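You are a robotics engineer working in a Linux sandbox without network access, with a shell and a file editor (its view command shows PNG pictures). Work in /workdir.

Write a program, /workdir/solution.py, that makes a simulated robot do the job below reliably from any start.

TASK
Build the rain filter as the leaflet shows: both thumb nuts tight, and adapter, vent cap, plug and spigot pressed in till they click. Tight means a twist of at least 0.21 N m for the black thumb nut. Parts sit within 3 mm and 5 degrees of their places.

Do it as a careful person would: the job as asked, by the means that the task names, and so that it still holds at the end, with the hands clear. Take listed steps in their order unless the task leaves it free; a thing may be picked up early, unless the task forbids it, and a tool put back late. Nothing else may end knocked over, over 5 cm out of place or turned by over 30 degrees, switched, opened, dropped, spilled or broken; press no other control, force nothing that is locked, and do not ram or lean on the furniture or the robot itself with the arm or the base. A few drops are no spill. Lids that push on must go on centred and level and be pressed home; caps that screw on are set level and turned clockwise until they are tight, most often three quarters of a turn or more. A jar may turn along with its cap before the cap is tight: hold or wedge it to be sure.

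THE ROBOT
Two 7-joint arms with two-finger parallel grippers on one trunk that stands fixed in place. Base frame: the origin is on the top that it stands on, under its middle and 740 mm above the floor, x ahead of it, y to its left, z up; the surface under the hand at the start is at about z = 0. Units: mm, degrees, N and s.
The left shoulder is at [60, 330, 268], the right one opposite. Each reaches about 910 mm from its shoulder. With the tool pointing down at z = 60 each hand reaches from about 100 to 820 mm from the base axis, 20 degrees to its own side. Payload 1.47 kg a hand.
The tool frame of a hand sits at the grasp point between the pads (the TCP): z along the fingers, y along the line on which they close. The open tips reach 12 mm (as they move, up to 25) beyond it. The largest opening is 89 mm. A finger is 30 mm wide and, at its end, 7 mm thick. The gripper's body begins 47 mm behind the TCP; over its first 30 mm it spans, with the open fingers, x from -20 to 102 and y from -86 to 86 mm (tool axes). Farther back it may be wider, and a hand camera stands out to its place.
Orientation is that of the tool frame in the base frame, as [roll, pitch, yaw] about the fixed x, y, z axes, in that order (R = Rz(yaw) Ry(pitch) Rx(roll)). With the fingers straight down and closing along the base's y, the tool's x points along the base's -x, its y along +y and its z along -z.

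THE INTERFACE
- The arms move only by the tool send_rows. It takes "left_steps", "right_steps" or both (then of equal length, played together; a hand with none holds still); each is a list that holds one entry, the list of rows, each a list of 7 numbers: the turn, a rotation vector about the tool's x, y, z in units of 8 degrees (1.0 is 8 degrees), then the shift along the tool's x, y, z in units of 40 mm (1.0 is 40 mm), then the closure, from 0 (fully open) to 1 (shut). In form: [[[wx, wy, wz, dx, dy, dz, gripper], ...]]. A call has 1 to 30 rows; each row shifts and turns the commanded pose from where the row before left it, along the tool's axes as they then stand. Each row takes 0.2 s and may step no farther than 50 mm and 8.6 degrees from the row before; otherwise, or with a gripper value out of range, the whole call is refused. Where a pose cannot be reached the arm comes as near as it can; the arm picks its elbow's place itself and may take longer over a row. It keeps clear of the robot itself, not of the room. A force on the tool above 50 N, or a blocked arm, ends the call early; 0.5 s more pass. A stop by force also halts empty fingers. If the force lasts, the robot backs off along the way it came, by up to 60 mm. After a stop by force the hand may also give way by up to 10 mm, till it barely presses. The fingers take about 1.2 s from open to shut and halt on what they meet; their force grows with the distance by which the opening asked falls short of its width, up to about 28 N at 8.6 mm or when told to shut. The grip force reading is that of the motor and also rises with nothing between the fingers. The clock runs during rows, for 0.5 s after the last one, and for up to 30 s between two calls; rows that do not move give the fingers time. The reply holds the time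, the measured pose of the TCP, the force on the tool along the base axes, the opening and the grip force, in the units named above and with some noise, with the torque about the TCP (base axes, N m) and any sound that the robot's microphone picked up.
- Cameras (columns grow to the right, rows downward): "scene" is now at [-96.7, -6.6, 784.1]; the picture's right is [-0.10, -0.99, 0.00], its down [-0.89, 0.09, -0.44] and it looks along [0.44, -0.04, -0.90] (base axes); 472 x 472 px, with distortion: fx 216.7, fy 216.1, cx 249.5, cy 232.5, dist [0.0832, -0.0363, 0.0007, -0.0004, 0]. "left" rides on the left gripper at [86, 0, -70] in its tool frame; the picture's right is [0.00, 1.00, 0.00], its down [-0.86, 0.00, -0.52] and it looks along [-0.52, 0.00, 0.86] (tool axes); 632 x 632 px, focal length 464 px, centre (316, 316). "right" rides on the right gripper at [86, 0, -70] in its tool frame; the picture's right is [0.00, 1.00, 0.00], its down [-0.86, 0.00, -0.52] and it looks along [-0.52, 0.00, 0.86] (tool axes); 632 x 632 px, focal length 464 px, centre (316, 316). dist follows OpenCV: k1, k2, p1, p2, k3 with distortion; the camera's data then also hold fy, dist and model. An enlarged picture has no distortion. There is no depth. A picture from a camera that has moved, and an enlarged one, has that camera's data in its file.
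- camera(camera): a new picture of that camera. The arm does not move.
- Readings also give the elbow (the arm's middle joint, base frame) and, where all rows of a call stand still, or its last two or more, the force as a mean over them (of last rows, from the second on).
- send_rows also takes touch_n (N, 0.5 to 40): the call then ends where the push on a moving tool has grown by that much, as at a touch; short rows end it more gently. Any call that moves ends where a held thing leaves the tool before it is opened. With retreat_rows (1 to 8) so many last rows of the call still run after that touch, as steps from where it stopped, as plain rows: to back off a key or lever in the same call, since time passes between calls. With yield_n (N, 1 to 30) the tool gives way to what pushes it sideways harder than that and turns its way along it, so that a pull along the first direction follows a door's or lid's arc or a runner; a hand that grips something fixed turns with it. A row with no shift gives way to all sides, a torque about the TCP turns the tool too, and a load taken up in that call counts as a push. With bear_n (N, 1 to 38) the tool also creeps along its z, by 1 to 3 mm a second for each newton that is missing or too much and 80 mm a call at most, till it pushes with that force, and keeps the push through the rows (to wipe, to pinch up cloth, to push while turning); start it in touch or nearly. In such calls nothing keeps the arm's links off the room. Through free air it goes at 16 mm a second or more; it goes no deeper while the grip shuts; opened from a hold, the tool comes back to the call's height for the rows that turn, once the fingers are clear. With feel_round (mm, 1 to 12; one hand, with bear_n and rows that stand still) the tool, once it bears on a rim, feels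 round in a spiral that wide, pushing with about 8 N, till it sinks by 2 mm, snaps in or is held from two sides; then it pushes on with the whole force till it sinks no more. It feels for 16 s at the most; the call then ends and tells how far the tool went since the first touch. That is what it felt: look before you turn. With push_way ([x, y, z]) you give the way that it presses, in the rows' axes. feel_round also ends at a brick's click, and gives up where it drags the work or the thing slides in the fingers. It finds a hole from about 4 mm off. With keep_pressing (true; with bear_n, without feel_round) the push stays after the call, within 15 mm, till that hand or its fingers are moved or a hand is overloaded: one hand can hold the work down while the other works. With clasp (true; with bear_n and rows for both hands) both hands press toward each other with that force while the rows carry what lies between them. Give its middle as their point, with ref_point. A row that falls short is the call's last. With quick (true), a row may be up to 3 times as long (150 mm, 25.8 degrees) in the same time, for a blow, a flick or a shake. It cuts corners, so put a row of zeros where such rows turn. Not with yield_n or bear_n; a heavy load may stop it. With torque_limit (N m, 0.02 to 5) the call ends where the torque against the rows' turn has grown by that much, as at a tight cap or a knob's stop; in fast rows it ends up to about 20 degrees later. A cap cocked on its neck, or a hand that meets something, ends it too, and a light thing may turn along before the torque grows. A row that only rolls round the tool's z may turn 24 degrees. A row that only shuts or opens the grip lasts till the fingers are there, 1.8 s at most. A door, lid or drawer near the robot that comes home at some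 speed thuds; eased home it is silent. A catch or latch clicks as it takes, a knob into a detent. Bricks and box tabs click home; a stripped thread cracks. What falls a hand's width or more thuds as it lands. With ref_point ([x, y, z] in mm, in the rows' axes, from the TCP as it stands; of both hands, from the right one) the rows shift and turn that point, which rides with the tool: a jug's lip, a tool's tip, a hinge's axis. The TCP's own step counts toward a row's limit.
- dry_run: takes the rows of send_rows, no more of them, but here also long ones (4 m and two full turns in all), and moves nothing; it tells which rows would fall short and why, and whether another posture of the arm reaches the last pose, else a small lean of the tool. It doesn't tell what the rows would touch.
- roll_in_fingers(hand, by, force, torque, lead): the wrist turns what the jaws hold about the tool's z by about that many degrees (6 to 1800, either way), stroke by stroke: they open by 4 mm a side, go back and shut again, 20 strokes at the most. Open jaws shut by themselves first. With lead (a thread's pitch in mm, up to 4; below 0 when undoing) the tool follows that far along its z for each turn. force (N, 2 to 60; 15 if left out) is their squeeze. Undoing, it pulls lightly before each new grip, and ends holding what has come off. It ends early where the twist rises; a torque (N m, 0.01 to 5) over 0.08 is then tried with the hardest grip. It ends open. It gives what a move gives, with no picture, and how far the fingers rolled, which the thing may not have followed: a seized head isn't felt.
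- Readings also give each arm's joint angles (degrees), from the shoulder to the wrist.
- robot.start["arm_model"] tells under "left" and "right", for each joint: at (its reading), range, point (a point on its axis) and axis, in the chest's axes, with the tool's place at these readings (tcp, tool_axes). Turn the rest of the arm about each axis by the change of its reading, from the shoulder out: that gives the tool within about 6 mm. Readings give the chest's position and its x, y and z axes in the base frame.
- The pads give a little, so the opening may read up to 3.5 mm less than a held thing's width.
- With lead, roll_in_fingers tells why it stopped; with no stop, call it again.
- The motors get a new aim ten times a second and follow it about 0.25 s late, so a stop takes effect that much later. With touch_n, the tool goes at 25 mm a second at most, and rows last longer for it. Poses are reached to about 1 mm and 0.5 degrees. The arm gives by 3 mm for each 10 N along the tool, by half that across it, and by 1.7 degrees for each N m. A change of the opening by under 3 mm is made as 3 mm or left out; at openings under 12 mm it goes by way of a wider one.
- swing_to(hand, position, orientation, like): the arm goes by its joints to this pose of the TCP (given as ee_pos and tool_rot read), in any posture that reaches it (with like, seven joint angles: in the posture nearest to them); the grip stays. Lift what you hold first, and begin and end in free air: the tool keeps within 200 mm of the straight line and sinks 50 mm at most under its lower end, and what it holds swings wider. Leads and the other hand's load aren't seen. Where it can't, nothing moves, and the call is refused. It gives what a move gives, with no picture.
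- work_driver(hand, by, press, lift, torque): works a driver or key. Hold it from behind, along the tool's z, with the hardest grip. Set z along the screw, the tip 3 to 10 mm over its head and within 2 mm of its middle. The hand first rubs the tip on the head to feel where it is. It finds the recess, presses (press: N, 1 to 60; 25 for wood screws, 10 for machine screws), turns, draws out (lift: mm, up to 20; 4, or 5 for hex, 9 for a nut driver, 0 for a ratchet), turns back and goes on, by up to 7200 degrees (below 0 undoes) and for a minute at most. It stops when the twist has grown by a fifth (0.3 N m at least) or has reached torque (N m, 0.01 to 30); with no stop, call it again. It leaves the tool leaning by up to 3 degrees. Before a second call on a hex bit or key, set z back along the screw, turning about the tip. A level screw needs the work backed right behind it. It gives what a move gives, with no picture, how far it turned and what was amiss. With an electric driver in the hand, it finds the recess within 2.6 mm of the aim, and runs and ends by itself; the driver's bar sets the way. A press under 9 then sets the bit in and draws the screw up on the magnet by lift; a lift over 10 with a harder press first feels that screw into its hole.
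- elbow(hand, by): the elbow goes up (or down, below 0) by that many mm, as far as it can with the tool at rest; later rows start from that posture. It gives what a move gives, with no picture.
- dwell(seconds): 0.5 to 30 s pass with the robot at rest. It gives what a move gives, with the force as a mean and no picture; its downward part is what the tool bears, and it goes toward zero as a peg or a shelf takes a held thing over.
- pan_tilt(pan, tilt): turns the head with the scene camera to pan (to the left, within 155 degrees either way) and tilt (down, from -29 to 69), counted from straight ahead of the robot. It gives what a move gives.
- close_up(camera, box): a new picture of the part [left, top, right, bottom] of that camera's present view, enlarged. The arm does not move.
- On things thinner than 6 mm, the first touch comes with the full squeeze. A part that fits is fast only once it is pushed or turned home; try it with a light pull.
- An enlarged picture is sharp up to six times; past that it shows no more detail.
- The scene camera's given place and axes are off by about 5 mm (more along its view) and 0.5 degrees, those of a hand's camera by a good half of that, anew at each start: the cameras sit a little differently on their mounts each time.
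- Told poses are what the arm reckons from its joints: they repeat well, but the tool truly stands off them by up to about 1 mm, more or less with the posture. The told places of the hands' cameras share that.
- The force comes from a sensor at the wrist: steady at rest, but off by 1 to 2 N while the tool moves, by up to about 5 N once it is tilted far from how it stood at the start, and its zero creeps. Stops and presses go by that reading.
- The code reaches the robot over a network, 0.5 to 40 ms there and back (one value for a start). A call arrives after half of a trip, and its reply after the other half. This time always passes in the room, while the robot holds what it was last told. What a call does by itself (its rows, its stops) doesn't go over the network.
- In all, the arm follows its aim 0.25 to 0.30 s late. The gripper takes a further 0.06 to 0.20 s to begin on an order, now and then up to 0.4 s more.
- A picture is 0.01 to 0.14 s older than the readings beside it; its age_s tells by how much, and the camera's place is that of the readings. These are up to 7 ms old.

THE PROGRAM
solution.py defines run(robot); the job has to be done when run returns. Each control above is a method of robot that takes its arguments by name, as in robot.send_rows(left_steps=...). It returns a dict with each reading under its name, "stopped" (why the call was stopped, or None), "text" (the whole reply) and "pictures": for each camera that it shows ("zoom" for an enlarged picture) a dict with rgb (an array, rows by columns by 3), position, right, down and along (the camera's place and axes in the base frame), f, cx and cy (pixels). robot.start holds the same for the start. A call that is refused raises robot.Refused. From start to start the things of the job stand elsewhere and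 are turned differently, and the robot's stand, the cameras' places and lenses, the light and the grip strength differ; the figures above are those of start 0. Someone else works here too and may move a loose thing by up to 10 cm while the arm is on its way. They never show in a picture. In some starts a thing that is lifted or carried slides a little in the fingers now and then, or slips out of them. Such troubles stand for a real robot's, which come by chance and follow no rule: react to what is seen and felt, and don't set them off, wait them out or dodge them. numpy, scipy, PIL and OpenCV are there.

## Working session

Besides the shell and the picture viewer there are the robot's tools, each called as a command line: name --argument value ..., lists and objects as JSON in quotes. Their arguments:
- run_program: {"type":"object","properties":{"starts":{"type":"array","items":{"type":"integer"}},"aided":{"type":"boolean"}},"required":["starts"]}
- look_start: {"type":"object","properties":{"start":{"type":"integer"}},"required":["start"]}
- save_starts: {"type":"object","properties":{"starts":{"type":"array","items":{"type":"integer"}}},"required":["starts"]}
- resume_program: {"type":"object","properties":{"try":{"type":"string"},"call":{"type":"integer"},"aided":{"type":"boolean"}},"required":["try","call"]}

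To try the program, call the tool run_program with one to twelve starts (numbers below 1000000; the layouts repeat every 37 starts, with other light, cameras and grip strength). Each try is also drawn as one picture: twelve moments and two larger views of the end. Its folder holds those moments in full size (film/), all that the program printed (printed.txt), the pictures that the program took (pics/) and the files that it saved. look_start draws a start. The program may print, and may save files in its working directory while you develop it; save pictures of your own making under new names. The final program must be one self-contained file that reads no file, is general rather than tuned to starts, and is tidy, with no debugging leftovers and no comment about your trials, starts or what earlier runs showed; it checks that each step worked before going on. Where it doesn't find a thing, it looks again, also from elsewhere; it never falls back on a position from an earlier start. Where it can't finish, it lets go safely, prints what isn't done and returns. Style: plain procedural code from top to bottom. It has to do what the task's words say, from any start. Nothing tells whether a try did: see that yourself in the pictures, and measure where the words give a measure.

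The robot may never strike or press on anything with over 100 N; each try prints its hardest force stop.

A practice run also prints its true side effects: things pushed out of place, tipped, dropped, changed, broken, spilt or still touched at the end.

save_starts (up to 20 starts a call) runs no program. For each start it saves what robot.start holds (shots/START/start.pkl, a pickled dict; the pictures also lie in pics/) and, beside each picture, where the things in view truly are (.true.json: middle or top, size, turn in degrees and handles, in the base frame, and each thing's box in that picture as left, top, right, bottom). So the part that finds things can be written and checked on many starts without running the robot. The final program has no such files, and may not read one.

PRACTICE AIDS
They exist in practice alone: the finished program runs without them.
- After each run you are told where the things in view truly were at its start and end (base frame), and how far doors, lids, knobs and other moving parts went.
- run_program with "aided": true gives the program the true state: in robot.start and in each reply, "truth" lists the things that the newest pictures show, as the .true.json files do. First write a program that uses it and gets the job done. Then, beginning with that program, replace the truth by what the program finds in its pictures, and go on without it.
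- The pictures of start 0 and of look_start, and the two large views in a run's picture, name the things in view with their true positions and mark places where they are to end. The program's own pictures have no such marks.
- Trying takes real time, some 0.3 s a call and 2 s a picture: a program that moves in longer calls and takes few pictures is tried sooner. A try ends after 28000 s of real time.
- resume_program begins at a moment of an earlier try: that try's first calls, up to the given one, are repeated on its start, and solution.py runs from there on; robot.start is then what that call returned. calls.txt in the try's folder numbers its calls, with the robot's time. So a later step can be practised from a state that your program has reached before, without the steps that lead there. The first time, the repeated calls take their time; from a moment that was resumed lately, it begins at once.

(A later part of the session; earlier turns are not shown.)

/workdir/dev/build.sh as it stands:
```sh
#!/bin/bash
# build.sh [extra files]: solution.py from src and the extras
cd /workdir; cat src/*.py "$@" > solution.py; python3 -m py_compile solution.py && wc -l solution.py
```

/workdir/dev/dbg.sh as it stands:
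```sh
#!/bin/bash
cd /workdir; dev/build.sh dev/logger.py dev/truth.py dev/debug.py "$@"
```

```bash
cd /workdir && cat src/f_fitting.py src/g_finding.py
```

```text
# ---------------------------------------------------------------- fitting shapes to pictures

def picture_from(shot, eye, robot):
    """A picture with its brightness evened out, the camera's pose and the shape of the robot's parts that may be in it."""
    rgb = cv2.GaussianBlur(shot["rgb"].astype(np.float32), (0, 0), 0.7)
    return SimpleNamespace(rgb=rgb / max(np.median(rgb[::4, ::4]), 40), eye=eye, robot=robot, f=shot["f"],
                           middle=np.array([shot["cx"], shot["cy"]]) - 0.5, size=np.array(rgb.shape[1::-1]))


def project(picture, points):
    local = (points - picture.eye[:3, 3]) @ picture.eye[:3, :3]
    return local[..., :2] / np.maximum(local[..., 2:], 1e-3) * picture.f + picture.middle


def in_picture(picture, pixels):
    return ((pixels > 3) & (pixels < picture.size - 4)).all(-1)


def sample(image, pixels):
    return cv2.remap(image, pixels.astype(np.float32), None, cv2.INTER_LINEAR, borderMode=cv2.BORDER_REPLICATE)


def visible_outline(picture, shape, hiders, step=None):
    eye = picture.eye[:3, 3]
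    points, tangents = outline(shape, eye, step or max(np.linalg.norm(shape[0]["at"][:3, 3] - eye) * 5 / picture.f, 1.2))
    keep = in_picture(picture, project(picture, points))
    keep[keep] = in_sight(points[keep], eye, shape + hiders)
    return points[keep], tangents[keep]


def edge_profiles(picture, points, tangents, pose, reach):
    """How strong an edge lies at each half pixel across the outline, how the outline moves with the pose, and how
    much each point counts: more where few others run its way."""
    pixels = project(picture, points)
    along = unit(project(picture, points + 0.1 * tangents) - pixels)
    across = along[:, ::-1] * (-1, 1)
    line = pixels[:, None] + across[:, None] * np.arange(-reach - 0.5, reach + 0.6, 0.5)[:, None]
    values = sum(sample(picture.rgb, line + k * along[:, None]) for k in (-2, 0, 2)) / 3
    strength = np.linalg.norm(values[:, 2:] - values[:, :-2], axis=2)
    ways = [np.tile(axis, (len(points), 1)) for axis in pose[:3, :3].T]
    ways += [np.cross(np.radians(axis), points - pose[:3, 3]) for axis in pose[:3, :3].T]
    slopes = np.transpose([((project(picture, points + 0.01 * way) - pixels) * across).sum(1) / 0.01 for way in ways])
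    rarity = (across @ np.linalg.inv(across.T @ across + 3 * np.eye(2)) * across).sum(1)
    return strength, slopes, 0.3 + 0.7 * rarity / max(rarity.mean(), 1e-9)


def belief(strength):
    """From 0 to 1, how surely this is an edge."""
    return strength ** 2 / (strength ** 2 + 0.06 ** 2)


def rough_step(strength, slopes, counts, gone, spread):
    """By narrowing random tries, the step of the pose that puts most of the outline on edges."""
    rng, rows, reach = np.random.default_rng(0), np.arange(len(slopes)), strength.shape[1] // 2
    mean, scatter = np.zeros(6), np.diag(spread ** 2)
    ridges = belief(strength) * (strength >= ndimage.maximum_filter1d(strength, 3))
    for blur in (5, 3.5, 2.5, 2):
        near = ndimage.gaussian_filter1d(ndimage.maximum_filter1d(ridges, int(blur) * 2 - 1), blur / 2)
        near[:, [0, -1]] = near.mean()
        tries = np.vstack([mean, rng.multivariate_normal(mean, scatter, 900)])
        hits = near[rows, np.clip(np.rint(2 * tries @ slopes.T).astype(int) + reach, 0, 2 * reach)]
        best = tries[np.argsort(0.012 * (((gone + tries) / spread) ** 2).sum(1) - hits @ counts / len(counts))[:40]]
        mean, scatter = best[0], np.cov(best.T)
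    return mean


def nearest_edges(strength):
    """For each profile, the offset of the edge that counts and the belief in it."""
    reach, rows = strength.shape[1] // 2, np.arange(len(strength))
    offsets = np.arange(1 - reach, reach) / 2
    before, here, after = strength[:, :-2], strength[:, 1:-1], strength[:, 2:]
    ridges = here * (here >= before) * (here > after)
    best = (ridges * np.exp(-(offsets / reach * 3) ** 2)).argmax(1)
    a, b, c = before[rows, best], here[rows, best], after[rows, best]
    return offsets[best] + np.clip(0.25 * (a - c) / np.minimum(a - 2 * b + c, -1e-9), -0.3, 0.3), belief(ridges[rows, best])


def fit(sights, pose, spread, search=12):
    """The pose, within about spread of this one, at which a shape's outline lies on the edges in pictures, and the
    share of the outline that does. Each sight is a picture, the shape and what else may hide it."""
    spread, gone, share = np.array(spread, float), np.zeros(6), 0.0
    for reach in ([search] if search else []) + [3, 2, 2]:
        if reach > 2:
            traced, outlines = pose, [(picture, *visible_outline(picture, placed(shape, pose), hiders)) for picture, shape, hiders in sights]
        since = pose @ inverse(traced)
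        profiles = [edge_profiles(picture, carry(since, points), tangents @ since[:3, :3].T, pose, reach)
                    for picture, points, tangents in outlines if len(points)]
        if sum(len(profile[0]) for profile in profiles) < 10:
            return pose, 0.0
        strength, slopes, counts = (np.concatenate(part) for part in zip(*profiles))
        if reach > 3:
            step = rough_step(strength, slopes, counts, gone, spread)
        else:
            (offsets, sure), step = nearest_edges(strength), np.zeros(6)
            for k in range(8):
                weight = counts * sure / (1 + ((offsets - slopes @ step) / (reach * 0.3)) ** 2) * min(0.5, 60 / len(sure))
                step = np.linalg.solve((slopes.T * weight) @ slopes + np.diag(spread ** -2.0), (slopes.T * weight) @ offsets - gone / spread ** 2)
            share = np.mean(counts * sure * np.exp(-((offsets - slopes @ step) / 1.2) ** 2))
        pose, gone = nudged(pose, step), gone + step
    return pose, share


def edge_images(picture):
    """For eight directions, how much more each place has an edge that runs that way than any other; at half size."""
    small = cv2.resize(picture.rgb, None, fx=0.5, fy=0.5, interpolation=cv2.INTER_AREA)
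    across, down = np.gradient(small, axis=(1, 0))
    ways = np.array([belief(np.linalg.norm(down * float(np.cos(a)) - across * float(np.sin(a)), axis=2) / 2)
                     for a in np.arange(8) * np.pi / 8])
    blur = max(1.3, 1.2 * picture.f / picture.eye[2, 3])
    return [cv2.GaussianBlur(way, (0, 0), blur) * blur for way in ways - ways.mean(0)]


def sweep(pictures, shape, poses, xs, ys, step, from_above=False):
    """Each pose shifted over the bench to where most of the shape's outline lies on edges, with a score for it."""
    offsets = np.stack(np.meshgrid(xs, ys, [0]), -1).reshape(-1, 1, 3)
    scores = np.zeros((len(poses), len(offsets)))
    for picture in pictures:
        edges = np.array(edge_images(picture))
        for row, pose in zip(scores, poses):
            solids, eye = placed(shape, pose), pose[:3, 3] + 900 * UP if from_above else picture.eye[:3, 3]
            points, tangents = outline(solids, eye, step)
            seen = in_sight(points, eye, solids)
            along = (project(picture, points + tangents) - project(picture, points))[seen]
            way = np.rint(np.arctan2(along[:, 1], along[:, 0]) / np.pi * 8).astype(int) % 8
            pixels = project(picture, offsets + points[seen])
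            cells = np.clip(pixels / 2, 0, picture.size // 2 - 1).astype(int)
            row += (edges[way, cells[..., 1], cells[..., 0]] * in_picture(picture, pixels)).mean(1)
    return [(frame(offsets[row.argmax(), 0]) @ pose, row.max()) for row, pose in zip(scores, poses)]


# ---------------------------------------------------------------- finding things in pictures

# Round which place, seen from the housing, and how far along x and y each big thing is looked for.
SURROUNDINGS = {"lid": (shift(150, 0, STAND_TOP), (60, 100)), "rack": (shift(90, 270), (100, 80)),
                "board": (shift(60, -280), (100, 80)), "leaflet": (shift(260), (100, 200))}
FLOORS = np.array([0.0, 8.0, FLOOR, STAND_TOP, RIM + 5])
# Red over green and green over blue as logarithms; then how much it counts to be brighter than the bench.
GREEN, BLACK, WHITE = (-0.5, 0.45, 0), (0, -0.03, -1), (0.02, 0, 1)
COLOURS = {"ball": (0.71, 0.78, 0), "basket": GREEN, "lid": (-0.04, -0.06, 0),
           "coarse screen": (0.25, 0.95, 0), "fine screen": (-0.35, -0.45, 0), "weir plate": (0.03, 0, -0.5),
           "plug": (0.96, 0.08, 0), "spigot": GREEN, "first nut": BLACK, "second nut": BLACK,
           "adapter": WHITE, "vent cap": WHITE}
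SKINS = {name: skin(SHAPES[name], 8 if name == "lid" else 4) for name in COLOURS}
MIDDLES = {name: (points.min(0) + points.max(0)) / 2 for name, points in SKINS.items()}
SURE, LIKELY = 0.45, 0.27


def resting(name, tipped, count, span=360):
    """A part on the bench at the origin, tipped in one way and turned in several."""
    points = carry(tipped, SKINS[name])
    low, high = points.min(0), points.max(0)
    return [turn(z=span * k / count) @ shift(*-(low + high)[:2] / 2, -low[2]) @ tipped for k in range(count)]


UPRIGHT, UPSIDE_DOWN, LYING = turn(), turn(x=180), turn(y=90)
REST_WAYS = {"basket": [(UPRIGHT, 1), (turn(y=87), 24), (UPSIDE_DOWN, 1)], "ball": [(UPRIGHT, 1)], "lid": [(UPRIGHT, 60)],
             "adapter": [(UPRIGHT, 15, 180), (UPSIDE_DOWN, 15, 180), (turn(x=78), 24), (turn(y=52), 24)],
             "vent cap": [(UPRIGHT, 1), (turn(y=30), 8), (LYING, 24), (UPSIDE_DOWN, 1)],
             "plug": [(LYING, 18), (UPSIDE_DOWN, 1)], "spigot": [(LYING, 24), (UPRIGHT, 1)],
             **{name: [(UPRIGHT, 1), (UPSIDE_DOWN, 1), (LYING, 18)] for name in NUTS},
             **{name: [(turn(x=90), 30)] for name in SLOTS}}
RESTS = {name: [resting(name, *way) for way in ways] for name, ways in REST_WAYS.items()}


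def likeness(rgb, name):
    """From 0 to 1, how well these colours suit a part."""
    red, blue, bright = COLOURS[name]
    logs = np.log(rgb + 0.08)
    off = np.hypot(logs[..., 0] - logs[..., 1] - red, logs[..., 1] - logs[..., 2] - blue) / (0.16 + 0.27 * np.hypot(red, blue))
    tone = bright * (logs.mean(-1) + 0.2)
    return np.exp(-off ** 2 / 2 - off ** 4 / 6) * (1 / (1 + np.exp(-4 * tone)) if bright else 1)


def whiteness(rgb):
    return np.log(rgb.min(-1) + 0.08)


def hiders(job, picture, *names):
    """The shape of all else that may hide these things in a picture."""
    held = placed(SHAPES[job.held.name], tool(job, job.working) @ job.held.pose) if job.held and job.held.name not in names else []
    return picture.robot + held + room(job, without=[*names, "neighbours", "anything"])[len(BENCH):]


def shown(job, picture, name, points):
    """Which of these points near a thing the picture shows."""
    return in_picture(picture, project(picture, points)) & in_sight(points, picture.eye[:3, 3], hiders(job, picture, name))


def match(job, name, pictures, pose, spread, axes=None):
    """Fit a part near a pose, with the spread along the base's or the given axes; give the pose and, from 0 to 1,
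    how well its edges and colour agree with the pictures."""
    middle = frame(carry(pose, MIDDLES[name]), axes)
    own = inverse(middle) @ pose
    sights = [(picture, placed(SHAPES[name], own), hiders(job, picture, name)) for picture in pictures]
    scale = max(picture.f / np.linalg.norm(picture.eye[:3, 3] - middle[:3, 3]) for picture in pictures)
    middle, share = fit(sights, middle, spread, int(np.clip(2.5 * max(spread[:3]) * scale, 6, 40)))
    if len(sights) > 1:
        share = np.mean([fit([sight], middle, (0.6, 0.6, 0.6, 0.01, 0.01, 0.01), 0)[1] for sight in sights])
    pose, colours = middle @ own, []
    for picture, shape, others in sights:
        points = carry(pose, SKINS[name])
        points = points[in_picture(picture, project(picture, points))]
        points = points[in_sight(points, picture.eye[:3, 3], placed(shape, middle) + others)]
        colours += list(likeness(sample(picture.rgb, project(picture, points)[None])[0], name)) if len(points) else []
    return pose, share * np.sqrt(np.mean(sorted(colours)[len(colours) // 3:])) if len(colours) > 10 else 0.0


def stands_out(pictures, place):
    """From 0 to 1, how much whiter than its surroundings a small thing at this place is."""
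    ring = loop(1, 1, 1, 0.4)[0] @ np.eye(2, 3)
    inner, outer = (np.mean([np.median(whiteness(sample(picture.rgb, project(picture, place + radius * ring)[None])))
                             for picture in pictures]) for radius in (5, 21))
    return np.clip((inner - outer) / 0.3, 0, 1)


def match_resting(job, name, pictures, pose):
    """Fit a part as it rests there, or tilted or raised if that agrees clearly better. To float or to sink costs."""
    level = match(job, name, pictures, pose, (3, 3, 0.2, 0.3, 0.3, 6))
    loose = match(job, name, pictures, pose, (3, 3, 3, 8, 8, 8))
    loose = match(job, name, pictures, loose[0], (1.5, 1.5, 1.5, 8, 8, 8))
    about, found = room(job, without=[name]), []
    for (pose, score), loss in ((level, 0.0), (loose, 0.12 if name in SLOTS else 0.05)):
        middle = carry(pose, MIDDLES[name])
        score *= stands_out(pictures, middle + 7 * UP) if name == "vent cap" else 1
        gap = clearance(about, carry(pose, SKINS[name]))
        loss += max(0.04 * (gap - 2), -0.1 * (gap + 1.5), 0)
        found.append((pose, score - loss - (distance(about, middle) < 0)))
    return max(found, key=lambda each: each[1])


def lone_patches(image, narrow, long):
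    """How much each place of an image stands out against most of a ring round it."""
    inner, outer = (cv2.GaussianBlur(image, (0, 0), narrow * part) for part in (0.2, 0.08))
    ring = np.rint(loop(*[long * 0.68] * 3, long * 0.4)[0]).astype(int)
    return inner - np.sort([np.roll(outer, way, (0, 1)) for way in ring], axis=0)[-4]


def blob_image(picture, name, size):
    """How much each place, at half size, looks like a patch of the part's colour and size, or like its dark hole."""
    rgb, scale = picture.rgb[::2, ::2], picture.f / picture.eye[2, 3] / 2
    if name == "adapter":
        return lone_patches(likeness(rgb, NUTS[0]), 41 * scale, 41 * scale)
    if name == "vent cap":
        return lone_patches(ndimage.grey_opening(whiteness(rgb), int(11 * scale) + 1), 24 * scale, 24 * scale)
    blob = lone_patches(likeness(rgb, name), size[:2].min() * scale, size[:2].max() * scale)
    return blob + 2 * lone_patches(-whiteness(rgb), 9 * scale, 9 * scale) if name in NUTS else blob


def likely_spots(job, name, pictures):
    """Places on the bench or on things where the part may rest, the likeliest first."""
    size = np.ptp(carry(RESTS[name][0][0], SKINS[name]), axis=0)
    blobs, spots, height = [blob_image(picture, name, size) for picture in pictures], [], size[2] * 0.6
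    for picture, blob in zip(pictures, blobs):
        rows, columns = np.nonzero((blob == ndimage.maximum_filter(blob, 9)) & (blob > 0.02))
        best = np.argsort(-blob[rows, columns])[:40]
        rays = np.c_[(2 * np.c_[columns, rows][best] - picture.middle) / picture.f, np.ones(len(best))] @ picture.eye[:3, :3].T
        spots += [picture.eye[:3, 3] + rays * (floor + height - picture.eye[2, 3]) / rays[:, 2:] for floor in FLOORS]
    spots, about = np.vstack(spots), room(job, without=[name])
    flat = [solid for solid in about if solid["half"][:2].min() > 20 and solid["at"][2, 2] > 0.99 and not solid["wall"]]
    spots = spots[(spots[:, 0] > -60) & (distance(about, spots) > 3) & (distance(flat, spots - (height - 1) * UP) > 0)
                  & (distance(flat, spots - (height + 1) * UP) < 0)]
    if not len(spots):
        return []
    seen = np.array([shown(job, picture, name, spots) for picture in pictures])
    values = np.array([sample(blob, project(picture, spots)[None] / 2)[0] for picture, blob in zip(pictures, blobs)]) * seen
    chosen = []
    for k in np.argsort(-values.sum(0) / (seen.sum(0) + 0.7)):
        if seen[:, k].any() and all(np.linalg.norm((spots[k] - spots[j]) * (1, 1, 3)) > 20 for j in chosen):
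            chosen.append(k)
    return [spots[k] - height * UP for k in chosen[:6]]


def best_pictures(job, name, pictures, pose):
    """The three nearest pictures that show much of a part at this pose."""
    points = carry(pose, SKINS[name][::7])
    points = points[points[:, 2] >= np.median(points[:, 2])]
    good = [picture for picture in pictures if shown(job, picture, name, points).mean() > 0.4]
    return sorted(good, key=lambda picture: np.linalg.norm(picture.eye[:3, 3] - pose[:3, 3]))[:3]


def settled(name, pose):
    """A pose that is nearly upright or lying, and nearly on a floor, made exactly so."""
    tilt = np.degrees(np.arccos(np.clip(pose[2, 2], -1, 1)))
    off = tilt - 90 * np.rint(tilt / 90)
    middle = frame(carry(pose, MIDDLES[name]))
    level = middle @ turn(*unit(np.cross(pose[:3, 2], UP)) * off) @ inverse(middle) @ pose
    sink = min(FLOORS - carry(level, SKINS[name])[:, 2].min(), key=abs)
    return shift(z=sink) @ level if abs(off) < 6 and abs(sink) < 3 else pose


def guesses(job, name, pictures, before):
    """Groups of poses that a part may have, the likeliest first; each pose with what it gains for being expected."""
    if before is not None:
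        flipped = [(before @ shift(*2 * MIDDLES[name]) @ UPSIDE_DOWN, 0.03)] if name in (*NUTS, "vent cap") else []
        yield [(settled(name, pose), gain) for pose, gain in [(before, 0.1)] + flipped]
    if name in SLOTS:
        yield [(job.places["rack"] @ shift(0, y, 8), 0.15) for y in (-42, 0, 42)]
    if name in job.last_seen:
        yield [(job.places[SEATS[name][0]] @ SEATS[name][1], 0.0)]
    spots = likely_spots(job, name, pictures)
    steps = np.linspace(-0.4, 0.4, 29) * np.ptp(SKINS[name], axis=0).max().clip(max=100)
    for spots in (spots[:2], spots[2:]):
        for rank, rests in enumerate(RESTS[name]):
            for spot in spots:
                showing = best_pictures(job, name, pictures, frame(spot) @ rests[0])
                swept = sweep(showing, SHAPES[name], [frame(spot) @ rest for rest in rests], steps, steps, 4)
                yield [(pose, -0.05 * bool(rank)) for pose, score in sorted(swept, key=lambda found: -found[1])[:4]]


def find_part(job, name, pictures, least=LIKELY):
    """Note where the pictures show a part resting; tell whether they do."""
    best, place = 0.0, None
    for group in guesses(job, name, pictures, job.places.pop(name, None)):
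        for pose, gain in group:
            showing = best_pictures(job, name, pictures, pose)
            pose, score = match_resting(job, name, showing, pose) if showing else (pose, 0.0)
            score -= 0.12 * sum(np.linalg.norm(miss - pose[:3, 3]) < 12 for miss in job.misses[name])
            score -= 0.1 * (len(showing) == 1 and gain <= 0)
            if score > least - 0.1 * (name in SLOTS and gain > 0) and score + gain > best:
                best, place = score + gain, pose
        if best > SURE:
            break
    job.score = best
    if place is not None:
        job.places[name] = place
    return place is not None


def find_fixture(job, name, pictures, middle, reach):
    """Note where, within reach of a place, the outline of a big thing lies on the pictures' edges; tell whether it does."""
    swept = sweep(pictures, SHAPES[name], [middle @ turn(z=angle) for angle in range(-20, 21, 4)],
                  *(np.arange(-far, far + 1, 6) for far in reach), 14, from_above=True)
    sights = [(picture, SHAPES[name], hiders(job, picture, name)) for picture in pictures]
    pose, share = fit(sights, max(swept, key=lambda found: found[1])[0], (5, 5, 0.1, 0.01, 0.01, 2))
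    job.score = share
    if share > 0.3:
        job.places[name] = pose
    return share > 0.3
```

```bash
cd /workdir && cat src/h_looking.py; sed -n 1,240p src/i_steps.py
```

```text
# ---------------------------------------------------------------- looking about

def camera_pose(shot):
    return frame(shot["position"], np.transpose([shot["right"], shot["down"], shot["along"]]))


def snap(job):
    return call(job, "camera", camera=job.working)["pictures"][job.working]


def look(job):
    """A picture by the working hand's camera."""
    hand = job.working
    links = [ball(radius, frame(place)) for side, arm in job.arms.items()
             for link, radius, place in zip(arm["ball_link"], arm["ball_radius"], link_balls(arm, posture(job, side))[0]) if link < 4]
    return picture_from(snap(job), tool(job, hand) @ job.mounts[hand], placed(finger_shape(width(job, hand)), tool(job, hand)) + links)


def calibrate(job):
    """Correct the working camera's place on its hand by where the finger tips show at three openings."""
    hand, sights = job.working, []
    for opening in (15, 50, OPEN):
        set_grip(job, opening)
        sights.append((picture_from(snap(job), job.mounts[hand], []), pad_shape(width(job, hand)), finger_shape(width(job, hand))[1::4]))
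    pose, share = fit(sights, frame(), (3, 3, 4, 0.3, 0.3, 0.3), 36)
    if share > 0.35:
        job.mounts[hand] = inverse(pose) @ job.mounts[hand]
        job.calibrated.add(hand)


def view(job, target, far, hands=HANDS, tilt=0.0, bearing=0.0):
    """Bring a camera to look at a point, from above or tilted toward a bearing if it can; give its picture in a list."""
    wanted = (turn(z=bearing) @ turn(y=tilt))[:3, 2]
    ways = [turn()] + [spin @ turn(y=lean) for lean in (15, 30, 45) for spin in spins(8)]
    aims = np.array([frame(target) @ way @ spin @ turn(x=180) @ shift(z=-far) for way in ways for spin in spins(8)])
    options = []
    for hand in hands:
        poses = aims @ inverse(job.mounts[hand] @ turn(x=10))
        obstacles = room(job) + arm_shape(job, other(hand), PARKED)
        angles, costs = reach(job, hand, poses, obstacles)
        costs += (np.degrees(np.arccos(np.clip(-aims[:, :3, 2] @ wanted, -1, 1))) / 12) ** 2 + (hand != job.working) * 2
        costs += np.abs((angles - posture(job, hand)) * JOINT_WEIGHT).max(1) / 40
        costs[clearance(obstacles, carry_each(poses, hand_points(OPEN, 10))) < 20] = np.inf
        options += [(costs[k], hand, angles[k]) for k in np.argsort(costs)[:3] if np.isfinite(costs[k])]
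    for cost, hand, angles in sorted(options, key=lambda option: option[0]):
        try:
            work_with(job, hand)
            travel(job, angles)
        except Trouble as trouble:
            print("trying another view:", trouble)
            continue
        if hand not in job.calibrated:
            calibrate(job)
        set_grip(job, OPEN)
        return [look(job)]
    return []


def view_bench(job, tilt=0.0, bearing=0.0):
    """Pictures of the bench all round the housing."""
    spots = [(x * way, y, 0) for y, way in ((210, 1), (-50, -1), (-320, 1)) for x in (195, 0, -195)]
    return [picture for spot in spots
            for picture in view(job, carry(job.places["housing"] @ shift(35), spot), 400, tilt=tilt, bearing=bearing)]


def survey(job):
    """Find the housing, what stands round it and the parts."""
    job.places["anything"], pictures = frame(), []
    for ahead in (330, 430, 230):
        for hand, side in (("right", -1), ("left", 1)):
            for y in (450, 150):
                pictures += view(job, (ahead, side * y, 0), 560, [hand])
        if "housing" in job.places or find_fixture(job, "housing", pictures, shift(290), (120, 600)):
            if all(name in job.places or find_fixture(job, name, pictures, job.places["housing"] @ middle, reach)
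                   for name, (middle, reach) in SURROUNDINGS.items()):
                break
    else:
        raise Trouble("the housing and the things round it were not found")
    del job.places["anything"]
    job.places.update(stand=shift(z=-STAND_TOP) @ job.places["lid"], neighbours=job.places["housing"])
    pictures = view_bench(job)
    for name in COLOURS:
        if name != "lid":
            find_part(job, name, pictures)


def search(job, name):
    """Look for a part from all sides of where it was last, then all over the bench. At first only a good match counts."""
    near, pictures = job.last_seen.get(name), []
    for tilt, bearing in [(0, 0), (30, 180), (30, 60), (30, -60)] if near is not None else []:
        pictures += view(job, near * (1, 1, 0), 330, tilt=tilt, bearing=bearing)
        if len(pictures) > 1 and find_part(job, name, pictures, 0.4):
            return
    for tilt, bearing, least in ((0, 0, 0.35), (30, 90, LIKELY), (30, -90, LIKELY)):
        if find_part(job, name, pictures + view_bench(job, tilt, bearing), least):
            return
    raise Trouble("it is nowhere to be seen")


# ---------------------------------------------------------------- taking and placing a part

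BALL_DROP, STANDOFF = 19.0, 7.0
PUT_TRIES = 4


def seat_of(job, name):
    """The goal at which a part is let go in its place. The ball drops the last bit into its ring."""
    anchor, pose, depth, lead = SEATS[name]
    pose = job.places[anchor] @ pose @ shift(z=BALL_DROP * (name == "ball"))
    return SimpleNamespace(pose=pose, way=-pose[:3, 2], depth=depth, lead=lead, seat=True)


def change(name, before, after):
    """How far a part's middle has moved between two poses, and by how many degrees it has turned."""
    return (np.linalg.norm(carry(after, MIDDLES[name]) - carry(before, MIDDLES[name])),
            np.linalg.norm(turn_of(inverse(before) @ after)) * (name != "ball"))


def approach(job, option):
    """Bring a hand, opened as far as needed, to where it hovers before a pose."""
    work_with(job, option.hand)
    if width(job, option.hand) > option.opening + 3:
        set_grip(job, option.opening)
    job.tried = option.pose
    travel(job, option.backed)
    job.way_back = option.pose @ shift(z=-HOVER)
    set_grip(job, option.opening)


def withdraw(job):
    """Back the hand straight out of its work."""
    job.way_back = tool(job, job.working) @ shift(z=-HOVER)
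    glide(job, job.way_back)


def forget(job, name, place):
    job.places.pop(name, None)
    job.last_seen[name] = place


def check_place(job, name, pictures):
    """Look again at a part that is about to be taken; it has to be about where it was."""
    before = job.places[name]
    if not best_pictures(job, name, pictures, before):
        return
    if not find_part(job, name, pictures):
        job.misses[name].append(before[:3, 3])
        forget(job, name, before[:3, 3])
        raise Trouble("it is not where it was")
    moved, turned = change(name, before, job.places[name])
    if moved > 5 or turned > 8:
        raise Trouble("it lies otherwise than it seemed to")


def holding(job):
    return abs(width(job, job.working) - job.held.span) < 3.5


def take(job, name, plan):
    """Pick a part up."""
    hand, grip, pictures = plan.take.hand, plan.grip, []
    approach(job, plan.take)
    job.places[name] = plan.take.pose @ inverse(grip.pose)
    for back in (HOVER, 25):
        glide(job, job.places[name] @ grip.pose @ shift(z=-back), 0.7)
        pictures.append(look(job))
        check_place(job, name, pictures)
    aim = job.places[name] @ grip.pose
    glide(job, aim @ shift(z=-25), 0.4)
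    if feel_toward(job, aim) > 3.5:
        raise Trouble("the fingers met something on the way to it")
    set_grip(job, grip.span - 9)
    if abs(width(job, hand) - grip.span) > 3.5:
        set_grip(job, plan.take.opening)
        job.misses[name].append(job.places[name][:3, 3])
        raise Trouble("the fingers did not close on it")
    at = tool(job, hand)
    centred = at @ frame((inverse(at) @ aim)[:3, 3] * (1, 0, 1)) @ inverse(grip.pose)
    ahead = unit(np.cross(at[:3, 1], UP))
    axes = np.transpose([ahead, at[:3, 1], np.cross(ahead, at[:3, 1])])
    pose, score = match(job, name, [look(job)], centred, (1.5, 0.1, 0.3, 0.1, 1.5, 0.1), axes)
    pose = pose if score > LIKELY else centred
    job.held = SimpleNamespace(name=name, span=grip.span, pose=inverse(at) @ pose, home=pose, tries=0)
    forget(job, name, at[:3, 3])
    job.way_back = shift(z=LIFT) @ at
    glide(job, job.way_back)


def check_hold(job, picture):
    """See whether the held part has slid down or swung in the fingers, and note where it now sits."""
    held, at = job.held, tool(job, job.working)
    if not holding(job):
        raise Trouble("it has left the fingers")
    before, pad = at @ held.pose, at @ shift(z=tip_reach(held.span) - 8)
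    down = -unit(UP - at[2, 1] * at[:3, 1])
    pose, score = match(job, held.name, [picture], before, (0.2, 0.25, 0.2, 0.15, 0.3, 0.15), at[:3, :3])
    slides = [(slide, 0) for slide in (0, 3, 6, 9, 12, 15)]
    swings = [(slide, lean) for slide in (-3, 3, 9) for lean in both_ways(6, 12, 20)]
    for changes in (slides, swings):
        for slide, lean in changes if score < (0.7 if changes is slides else SURE) else []:
            start = frame(down * slide) @ pad @ turn(y=lean) @ inverse(pad) @ before
            slid, slid_score = match(job, held.name, [picture], start, (1, 0.25, 1, 0.15, 2, 0.15), at[:3, :3])
            if slid_score - 0.08 > max(score, LIKELY):
                pose, score = slid, slid_score - 0.08
    pose = pose if score > LIKELY else before
    held.pose = inverse(at) @ pose
    moved, turned = change(held.name, before, pose)
    job.score = np.round([score, moved, turned], 2)
    if moved > 3 or turned > 4:
        raise Trouble("it has slid in the fingers")


def check_housing(job, picture):
    """Correct where the housing stands, with all that is in it, by a close picture; give the correction."""
    names = ["housing", *job.seated]
    near = frame(picture.eye[:3, 3] + picture.eye[:3, 2] * 150)
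    shape = [solid for name in names for solid in placed(SHAPES[name], inverse(near) @ job.places[name])]
    pose, share = fit([(picture, shape, hiders(job, picture, *names))], near, (1.2, 1.2, 0.6, 0.1, 0.1, 0.25), 12)
    job.score = share
    correction = pose @ inverse(near) if share > 0.25 else frame()
    job.places.update({name: correction @ job.places[name] for name in names})
    return correction


def insert(job, goal, end):
    """Move the held part slowly to where it rests, with the tool at end; where it meets a rim, feel for the way in."""
    name, deep = job.held.name, max(3.5, goal.depth / 5)
    for side in (0, 1.2, -1.2, 2.4, -2.4, 3.6, -3.6) if name in SLOTS else ():
        aside = frame(goal.pose[:3, 0] * side) @ end
        glide(job, frame(-goal.way * (goal.depth + STANDOFF)) @ aside, 0.5)
        if feel_toward(job, frame(-goal.way * (goal.depth - 10)) @ aside, 3.0, 1.8) < 2:
            end = aside
            break
    beyond = 0 if name == "ball" and goal.seat else 4
    short = feel_toward(job, frame(goal.way * beyond) @ end) - beyond
    if short > deep and goal.seat and name not in SLOTS and holding(job):
        send(job, [STILL] * 3, bear_n=8, feel_round=3, push_way=(tool(job, job.working)[:3, :3].T @ goal.way).tolist())
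        short = (end - tool(job, job.working))[:3, 3] @ goal.way
    return short < deep


def put(job, goal):
    """Bring the held part to a goal, push it home there if it can click, and let go."""
    held, hand = job.held, job.working
    held.tries += 1
    option = plan_put(job, hand, held.name, held_grip(job), goal)
    if not option:
        held.tries += PUT_TRIES
        raise Trouble("this grip does not suit its place")
    place, job.tried = option.pose @ held.pose, option.pose
    travel(job, option.lifted)

    def tool_at(back):
        return backing(place, goal.way, back, option.slant) @ place @ inverse(held.pose)

    job.way_back = tool_at(goal.lead)
    for back in (goal.lead, goal.depth + STANDOFF):
        glide(job, tool_at(back), 0.7)
        picture = look(job)
        check_hold(job, picture)
        if goal.seat:
            place = check_housing(job, picture) @ place
    glide(job, tool_at(goal.depth + STANDOFF), 0.4)
    unloaded = force_at_rest(job)
    for back in (12, 8, 5, 2) if option.slant else ():
        if feel_toward(job, tool_at(back), 10.0, 2.0) > 2.5:
            raise Trouble("it does not go in")
    arrived, pushed = insert(job, goal, tool_at(0)), goal.seat and held.name in PRESSES
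    if arrived and pushed:
        push_home(job, goal.way, unloaded, 8.0 if held.name == "spigot" else 4.0)
    ease(job, unloaded - goal.way * 3 * pushed)
    if not holding(job):
        raise Trouble("it has left the fingers")
    if not (job.clicked and pushed or arrived and not (pushed and held.name == "spigot")):
        raise Trouble("it does not go in")
    set_grip(job, option.opening)
    job.held, job.places[held.name] = None, shift(z=-BALL_DROP * (held.name == "ball" and goal.seat)) @ place
    job.seated += [held.name] if goal.seat else []
    withdraw(job)


def held_grip(job):
    return SimpleNamespace(pose=inverse(job.held.pose), span=job.held.span)


def resting_goal(name, pose):
    depth = 25 if name in SLOTS else 8
    return SimpleNamespace(pose=pose, way=-UP, depth=depth, lead=depth + 30, seat=False)


def free_places(job, name):
    """Goals on the bench, with room round them and not far from the housing, where a part can be set down."""
    spots = carry(job.places["housing"], [(x, y, 0) for x in range(-160, 241, 20) for y in range(-400, 361, 20)])
    spots = spots[distance(room(job, without=[name])[len(BENCH):], spots + 10 * UP) > np.ptp(SKINS[name], axis=0).max() / 2 + 35]
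    chosen = []
    for spot in sorted(spots, key=lambda spot: np.linalg.norm(spot - (330, 0, 0))):
        if all(np.linalg.norm(spot - earlier) > 90 for earlier in chosen):
            chosen.append(spot)
    return [resting_goal(name, frame(spot) @ rest) for rests in RESTS[name] if name not in SLOTS
            for spot in chosen[:4] for rest in rests[::max(len(rests) // 3, 1)]]


def plan_fetch(job, name):
    """The next move that gets a part toward its seat: which part to take and how, and where to set it down if not
    in the seat. It may first have to lie better, or a neighbour may have to go."""
    seat = seat_of(job, name)
    if plan := plan_move(job, name, takes_of(job, name, job.places[name]), seat):
        return name, plan, None
    takes = list(takes_of(job, name, job.places[name]))
    for goal in free_places(job, name):
        if (plan := plan_move(job, name, takes, goal)) and plan_move(job, name, takes_of(job, name, goal.pose), seat):
            return name, plan, goal
    gaps = {near: clearance(placed(SHAPES[near], job.places[near]), carry(job.places[name], SKINS[name]), enough=50)
            for near in SEATS if near in job.places and near not in (name, "lid", *job.seated)}
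    for near in sorted((near for near in gaps if gaps[near] < 50), key=gaps.get):
        takes = list(takes_of(job, near, job.places[near]))
        for goal in free_places(job, near):
            if plan := plan_move(job, near, takes, goal):
                return near, plan, goal
    forget(job, name, job.places[name][:3, 3])
    raise Trouble("no hand can take it")


def fell_into_seat(job, name):
    """Tell whether a part is found lying in its seat, and note it if so."""
    seat = job.places[SEATS[name][0]] @ SEATS[name][1]
    moved, turned = min((change(name, job.places[name], seat @ spin) for spin in SYMMETRY[name]), key=sum)
    if moved < 3 and turned < 9:
        job.places[name] = seat
        job.seated.append(name)
    return name in job.seated


def fetch(job, name):
    """Get a part into a hand, in a grip that suits its seat."""
    for attempt in range(4):
        if name not in job.places:
```

```bash
cd /workdir && sed -n 240,460p src/i_steps.py; cat dev/t39.py; cat dev/debug.py
```

```text
        if name not in job.places:
            search(job, name)
            if fell_into_seat(job, name):
                return
        part, plan, better_place = plan_fetch(job, name)
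        take(job, part, plan)
        if not better_place:
            return
        put(job, better_place)
    raise Trouble("no grip suits its place")


def set_down(job):
    """Put the held part back where it was, or on a free place of the bench."""
    name = job.held.name
    for goal in [resting_goal(name, job.held.home)] + free_places(job, name):
        if plan_put(job, job.working, name, held_grip(job), goal):
            return put(job, goal)
    raise Trouble("there is no place to set it down")


def check_seat(job, name):
    """See that a part sits in its seat; in doubt, look from other sides too."""
    for bearing in (None, 180, 60):
        seat = job.places[name]
        for picture in [look(job)] if bearing is None else view(job, seat[:3, 3], 260, tilt=20, bearing=bearing):
            seat = check_housing(job, picture) @ seat
            pose, score = match(job, name, [picture], seat, (1, 1, 1, 1, 1, 1))
            moved, turned = change(name, seat, pose)
            job.score = score, moved, turned
            if score > 0.25 and moved < 2.5 and turned < 4:
                job.places[name] = pose if name == "lid" else seat
                return
    job.seated.remove(name)
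    forget(job, name, seat[:3, 3])
    raise Trouble("it does not sit in its place")


# ---------------------------------------------------------------- pressing and screwing

def presses_at(height, opening, leans, spin=0.0, upright=0.0):
    """Ways to set the finger tips, or their leading edges, 5 mm off a part's face at this height."""
    return [SimpleNamespace(span=opening, cost=abs(abs(lean) - upright) / 10,
                            pose=shift(z=height + 5) @ turn(z=spin) @ turn(x=180) @ turn(y=lean) @ shift(14.5 * np.sign(lean), 0, -tip_reach(opening)))
            for lean in leans]


PRESSES = {"adapter": presses_at(23, 42, (0,), 90),
           "vent cap": presses_at(18.6, 0, both_ways(0, 20, 40)),
           "plug": presses_at(22, 0, both_ways(40, 55, 70, 82), upright=70),
           "spigot": presses_at(22, 16, both_ways(55, 70, 82), upright=70)}


def hover_over(job, name, option, grip):
    """Bring a hand close before a seated part, corrected by a picture; give the tool's pose for the grip."""
    job.places[name] = option.pose @ inverse(grip.pose)
    approach(job, option)
    glide(job, job.places[name] @ grip.pose @ shift(z=-30), 0.7)
    check_housing(job, look(job))
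    ready = job.places[name] @ grip.pose
    glide(job, ready @ shift(z=-30), 0.4)
    if feel_toward(job, ready) > 2:
        raise Trouble("the fingers met something on the way to it")
    return ready


def press(job, name):
    """Press a part home with the finger tips, till it clicks."""
    way = seat_of(job, name).way
    ready = hover_over(job, name, *plan_reach(job, name, job.places[name], PRESSES[name], (0.0,), -3 * way))
    unloaded = force_at_rest(job)
    feel_toward(job, frame(way * 9) @ ready)
    push_home(job, way, unloaded, 5.0)
    ease(job, unloaded)
    glide(job, ready)
    withdraw(job)
    if not job.clicked:
        raise Trouble("it did not click")


NUT_GRIP, NUT_FREE, TIGHT = 20.0, 38.0, 0.26


def roll_rows(angle, down=0.0, step=23.9):
    count = int(abs(angle) / step) + 1
    return [[0, 0, angle / count, 0, 0, down / count]] * count


def roll_range(job, option):
    """The widest range of clockwise wrist angles through which the hand can roll freely at an option."""
    arm, rolls = job.arms[option.hand], np.arange(-120, 121, 10)
    angles = np.c_[np.tile(option.angles[:6], (len(rolls), 1)), rolls * arm["clockwise"]]
    obstacles = room(job, without=NUTS) + arm_shape(job, other(option.hand), PARKED)
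    free = (link_room(arm, angles, obstacles) > 5) & (clearance(obstacles, carry_each(tool_poses(arm, angles), skin(hand_shape(OPEN)[8:], 14))) > 5)
    runs = ndimage.label(free)[0]
    if not free.any():
        raise Trouble("the hand has no room to turn it")
    widest = rolls[runs == np.bincount(runs[free]).argmax()]
    return widest[0], widest[-1]


def screw(job, name):
    """Run a thumb nut down its stud, stroke by stroke, and tighten it."""
    option, grip = plan_reach(job, name, job.places[name], grips_at(10, 29.4, (0,), (4,)), (NUT_FREE - 29.4,), 10 * UP)
    hand, (first, last) = option.hand, roll_range(job, option)
    hover_over(job, name, option, grip)
    lowest = (seat_of(job, name).pose @ shift(z=-NUT_TRAVEL) @ grip.pose)[2, 3]

    def wrist():
        return posture(job, hand)[6] * job.arms[hand]["clockwise"]

    def regrip(opening):
        if send(job, [[*STILL, NUT_FREE]] + roll_rows(first - wrist()) + [STILL, [*STILL, opening]]):
            raise Trouble("the hand was stopped: " + job.now["stopped"])

    turned = 0.0
    while turned < 360 * (NUT_TRAVEL / NUT_PITCH + 3):
        regrip(NUT_GRIP)
        begin = wrist()
        down = min((last - begin) / 360 * NUT_PITCH, max(tool(job, hand)[2, 3] - lowest, 0))
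        stopped = send(job, [[0, 0, 0, 0, 0, 0.8]] + roll_rows(last - begin, down), torque_limit=0.15)
        turned += wrist() - begin
        if stopped and turned > 360 * (NUT_TRAVEL / NUT_PITCH - 1.5):
            break
        send(job, [[0, 0, 0, 0, 0, -0.8, NUT_FREE]])
    firm = 0
    for attempt in range(4):
        regrip(0)
        twists = []
        while wrist() < last - 12 and sum(twist > TIGHT for twist in twists) < 4 and len(twists) < 14:
            send(job, roll_rows(8, step=3))
            twists.append(job.now[hand + "_ft_torque"][2])
        firm += max(twists, default=0) > TIGHT
        if firm == 2:
            break
    set_grip(job, NUT_FREE)
    withdraw(job)
    job.places[name] = job.places[name] @ shift(z=lowest - (job.places[name] @ grip.pose)[2, 3])
    if not firm:
        raise Trouble("it did not get tight")


# ---------------------------------------------------------------- the job

def recover(job):
    """After trouble, note a part that has left the fingers and bring the hand back to free air."""
    hand = job.working
    job.failures += [job.tried] if job.tried is not None else []
    job.tried = None
    try:
        if job.held and not holding(job):
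            forget(job, job.held.name, tool(job, hand)[:3, 3])
            job.held = None
            send(job, [STILL] * 5)
        if not job.held and job.now[hand + "_grasp_force"] > 10 and width(job, hand) > 3:
            set_grip(job, width(job, hand) + 8)
        if job.way_back is not None:
            glide(job, job.way_back)
    except Trouble as trouble:
        print("backing off:", trouble)


def mount(job, name):
    """Put one part in its place and make it fast, trying again after trouble."""
    job.clicked = False
    for attempt in range(14):
        try:
            if name not in job.seated:
                if job.held and (job.held.name != name or job.held.tries >= PUT_TRIES):
                    set_down(job)
                if not job.held:
                    fetch(job, name)
                if job.held:
                    put(job, seat_of(job, name))
            if name in PRESSES and job.clicked:
                return
            check_seat(job, name)
            if name in PRESSES:
                press(job, name)
            if name in NUTS:
                screw(job, name)
                check_seat(job, name)
            return
        except Trouble as trouble:
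            print(f"{name}: {trouble}")
            recover(job)
    raise Trouble(f"the {name} could not be fitted")


def let_go(job):
    """End with empty hands, clear of the filter."""
    for attempt in range(8):
        try:
            if job.held:
                set_down(job)
            for hand in (job.working, other(job.working)):
                park(job, hand)
            return
        except Trouble as trouble:
            print("clearing the hands:", trouble)
            recover(job)


def run(robot):
    start = robot.start
    job = SimpleNamespace(robot=robot, now=start, arms={hand: describe_arm(start, hand) for hand in HANDS}, working="right",
                          openings=dict.fromkeys(HANDS, OPEN), mounts={}, calibrated=set(), places={}, held=None, seated=[],
                          chance=np.random.default_rng(0), clicked=False, way_back=None, tried=None, failures=[], last_seen={}, misses={name: [] for name in SEATS})
    for hand in HANDS:
        job.mounts[hand] = inverse(tool(job, hand)) @ camera_pose(start["pictures"][hand])
    to_do = list(SEATS)
    try:
        survey(job)
        while to_do:
            mount(job, to_do[0])
            to_do.pop(0)
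    except Trouble as trouble:
        print("giving up:", trouble)
    let_go(job)
    print("not done: " + ", ".join(to_do) if to_do else "the rain filter is built")
# can each part be brought to its seat from each way of resting?
exec(open('/workdir/dev/why.py').read())
names=['basket','first nut','adapter','vent cap','plug','spigot','lid'][int(sys.argv[1])::int(sys.argv[2])]
for n in names:
    for way,rests in zip(REST_WAYS[n],RESTS[n]):
        out=[]
        for rest in rests[::max(len(rests)//3,1)][:3]:
            job=setup(0,n); job.seated=[m for m in list(SEATS)[:list(SEATS).index(n)]]; job.last_seen={}
            for m in list(SEATS)[list(SEATS).index(n)+1:]: job.places.pop(m,None)
            job.places[n]=shift(200,250) @ rest; t=time.time()
            try: m,p,s=plan_fetch(job,n); out.append(f'{p.take.hand[0]}{p.grip.lean}/{p.cost:.0f}{"->"+str(np.round(s.pose[2,2],1)) if s else ""} {time.time()-t:.0f}s')
            except Trouble: out.append(f'NONE {time.time()-t:.0f}s')
        print(n,np.round(way[0][:3,2],1),out,flush=True)

import time as _time, copy as _copy, os as _os, traceback as _tb
np.set_printoptions(precision=1, suppress=True, linewidth=160)
_J = [None]
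def _p(*a):
    j = _J[0]
    _print(f"[{j.robot.n} {j.now['time_s']:.0f}s]" if j else '', *a, flush=True, file=_dbg)
import builtins as _b
_print, _dbg = _b.print, open('debug.txt', 'w')
def print(*a):
    _p('>>', *a); _print(*a, flush=True)
def _true(job, name, near):
    best = None
    for t in job.robot.truth:
        if TRUE.get(t['name']) == (name if name not in NUTS else 'first nut'):
            d = np.linalg.norm(np.array(t['centre']) - near)
            if best is None or d < best[0]: best = (d, t)
def _err(job, name, pose):
    if name not in MID: return ''
    c = carry(pose, [0, 0, MID[name]]); t = _true(job, name, c)
    if not t: return f'at {c}'
    return f"at {c} err {c - np.array(t['centre'])} tilt {np.degrees(np.arccos(np.clip(pose[2,2],-1,1))):.0f}/{t['tilt']:.0f}"
def _wrap(fname, after=None, before=None):
    f = globals()[fname]
    def g(*a, **k):
        if hasattr(a[0], 'robot'): _J[0] = a[0]
        if before: before(*a, **k)
        t = _time.process_time()
        try: r = f(*a, **k)
        except Trouble as e:
            _p(f'  !! {fname}: {e}'); raise
        if after: after(r, _time.process_time() - t, *a, **k)
        return r
    globals()[fname] = g
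def _dump(job, tag):
    d = {k: v for k, v in vars(job).items() if k not in ('robot',)}
    d['now'] = {k: v for k, v in job.now.items() if k != 'pictures'}
    _pickle.dump((job.robot.n, tag, d), _states); _states.flush()
_states = open('states.pkl', 'wb')
_wrap('find_part', lambda r, t, job, name, pics: _p(f'  find {name} n={len(pics)} {job.score:.2f} {t:.1f}s', _err(job, name, job.places[name]) if r else 'NONE'))
_wrap('find_fixture', lambda r, t, job, name, *a: _p(f'  fixture {name} {job.score:.2f} {t:.1f}s', (job.places[name][:3, 3], round(heading(job.places[name][:3, 0]), 1)) if r else 'NONE'))
_wrap('calibrate', lambda r, t, job: _p('  calibrated', job.working, job.working in job.calibrated, job.mounts[job.working][:3, 3]))
_wrap('mount', None, lambda job, name: (_p('== MOUNT', name), _dump(job, name)))
_wrap('look', None, lambda job: _dump(job, 'look'))
_wrap('plan_fetch', lambda r, t, job, name: _p(f'  plan {r[0]} {r[1].take.hand} lean {r[1].grip.lean} span {r[1].grip.span} open {r[1].take.opening:.0f} cost {r[1].cost:.1f} staged {r[2] is not None} {t:.1f}s'))
_wrap('take', lambda r, t, job, name, plan: _p(f'  took w={width(job, job.working)}', _err(job, name, tool(job, job.working) @ job.held.pose)))
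_wrap('check_hold', lambda r, t, job, pic: _p(f'  hold {job.score}', _err(job, job.held.name, tool(job, job.working) @ job.held.pose)))
_wrap('check_housing', lambda r, t, job, pic: _p(f'  housing {job.score:.2f}', job.places['housing'][:3, 3], f"{heading(job.places['housing'][:3, 0]):.2f}"))
_wrap('feel_toward', lambda r, t, job, *a, **k: _p(f'  feel short {r:.1f} F', force(job, job.working), job.now.get('heard') or ''))
_wrap('check_seat', lambda r, t, job, name, *a: _p('  seat', np.round(job.score, 2), _err(job, name, job.places[name])))
_wrap('push_home', lambda r, t, job, way, unl, far: _p(f'  PUSH clicked {job.clicked} F', force(job, job.working) - unl, job.now['stopped'] or ''))
_wrap('put'); _wrap('press'); _wrap('screw'); _wrap('search', None, lambda job, name: _p('  search', name))
_run = run
def run(robot):
    try: _run(Logged(robot))
    except Exception: print(_tb.format_exc()); raise
    _p('END')
```

```bash
cd /workdir && sed -i "s/lambda r, t, job, name, pics: _p(f'  find/lambda r, t, job, name, pics, *a: _p(f'  find/" dev/debug.py && dev/dbg.sh && cat dev/logger.py dev/truth.py dev/slips.py && df -h /workdir | tail -1 && du -sh runs
```

```text
1830 solution.py

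import pickle as _pickle
class Logged:
    def __init__(s,robot):
        s._r=robot; s.start=robot.start; s.Refused=robot.Refused; s.n=0; s.f=open('log.pkl','wb'); s.truth=robot.start.get('truth',[])
        s.put('start',{},robot.start)
    def put(s,name,a,r):
        _pickle.dump((s.n,name,a,{k:v for k,v in r.items() if k!='pictures'}),s.f); s.f.flush()
    def __getattr__(s,name):
        def f(**a):
            s.n+=1
            try: r=getattr(s._r,name)(**a)
            except s._r.Refused as e: s.put(name,a,{'refused':str(e)}); raise
            s.put(name,a,r); s.truth=r.get('truth',s.truth); return r
        return f
TRUE={'weir plate':'weir plate','coarse screen':'coarse screen','fine screen':'fine screen','leaf basket':'basket','float ball':'ball','filter lid':'lid',
 'downspout adapter':'adapter','vent cap':'vent cap','drain plug':'plug','hose spigot':'spigot','filter leaflet':'leaflet','black thumb nut':'first nut'}
MID={'basket':36,'ball':0,'lid':13.5,'adapter':21.5,'vent cap':9.5,'plug':4.5,'spigot':14,'first nut':8,'second nut':8,'weir plate':36,'coarse screen':36,'fine screen':36}
def true_places(things):
    P={}
    for t in things:
        n=TRUE.get(t['name'])
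        if not n: continue
        if n=='first nut' and n in P: n='second nut'
        c=np.array(t['centre'],float)
        if n=='leaflet': P[n]=shift(c[0],c[1])@turn(z=t['yaw']+90)@shift(-96.5); continue
        R=turn(z=t['yaw'])@turn(x=t['tilt'])@turn(z=90)
        if n=='ball': R=np.eye(4)
        P[n]=frame(c)@R@shift(z=-MID[n])
        if t['tilt']==0 and n not in('ball',): P[n][2,3]=t['foot_top_z'][0]
    return P
def true_fixtures(P):
    H=shift(260,round(P['lid'][1,3]))
    return {'housing':H,'stand':H@shift(130),'rack':H@shift(105,260),'board':H@shift(45,-268),'neighbours':H}
def goals(H):
    L=H@shift(z=RIM)
    G={'basket':(H@shift(0,BASKET_Y,FLOOR),-85*UP),'ball':(H@shift(0,BALL_Y,50.5),-75*UP)}
    for n,y in SLOTS.items(): G[n]=(H@shift(0,y,FLOOR),-85*UP)
    G['lid']=(L,-35*UP)
    G['first nut']=(L@shift(0,STUD_Y,3),-35*UP); G['second nut']=(L@shift(0,-STUD_Y,3),-35*UP)
    G['adapter']=(L@shift(0,BASKET_Y,3),-35*UP); G['vent cap']=(L@shift(0,BALL_Y,3),-35*UP)
    for n,p in PORTS.items(): G[n]=(H@p,np.array([25.,0,0]))
    return G
import pickle,glob,sys,numpy as np,re
np.set_printoptions(precision=0,suppress=True)
for run in sorted(glob.glob('/workdir/runs/'+sys.argv[1])):
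    try: f=open(run+'/log.pkl','rb')
    except OSError: continue
    out=[]
    while True:
        try: n,name,a,r=pickle.load(f)
        except EOFError: break
        if 'left the tool' in str(r.get('stopped')) or 'thud' in str(r.get('heard')): out.append((n,name,round(r['time_s']),r.get('heard')))
    try: t=open(run+'/debug.txt').read()
    except OSError: t=open(run+'/printed.txt').read()
    sl=re.findall(r'([a-z ]+): it has (slid|left)',''.join(l for l in t.splitlines(True) if '!!' not in l))
    print(run[-12:],out,[(a.strip(),b) for a,b in sl])
/dev/vda        252G  3.6G   78G   5% /
2.0G	runs
```

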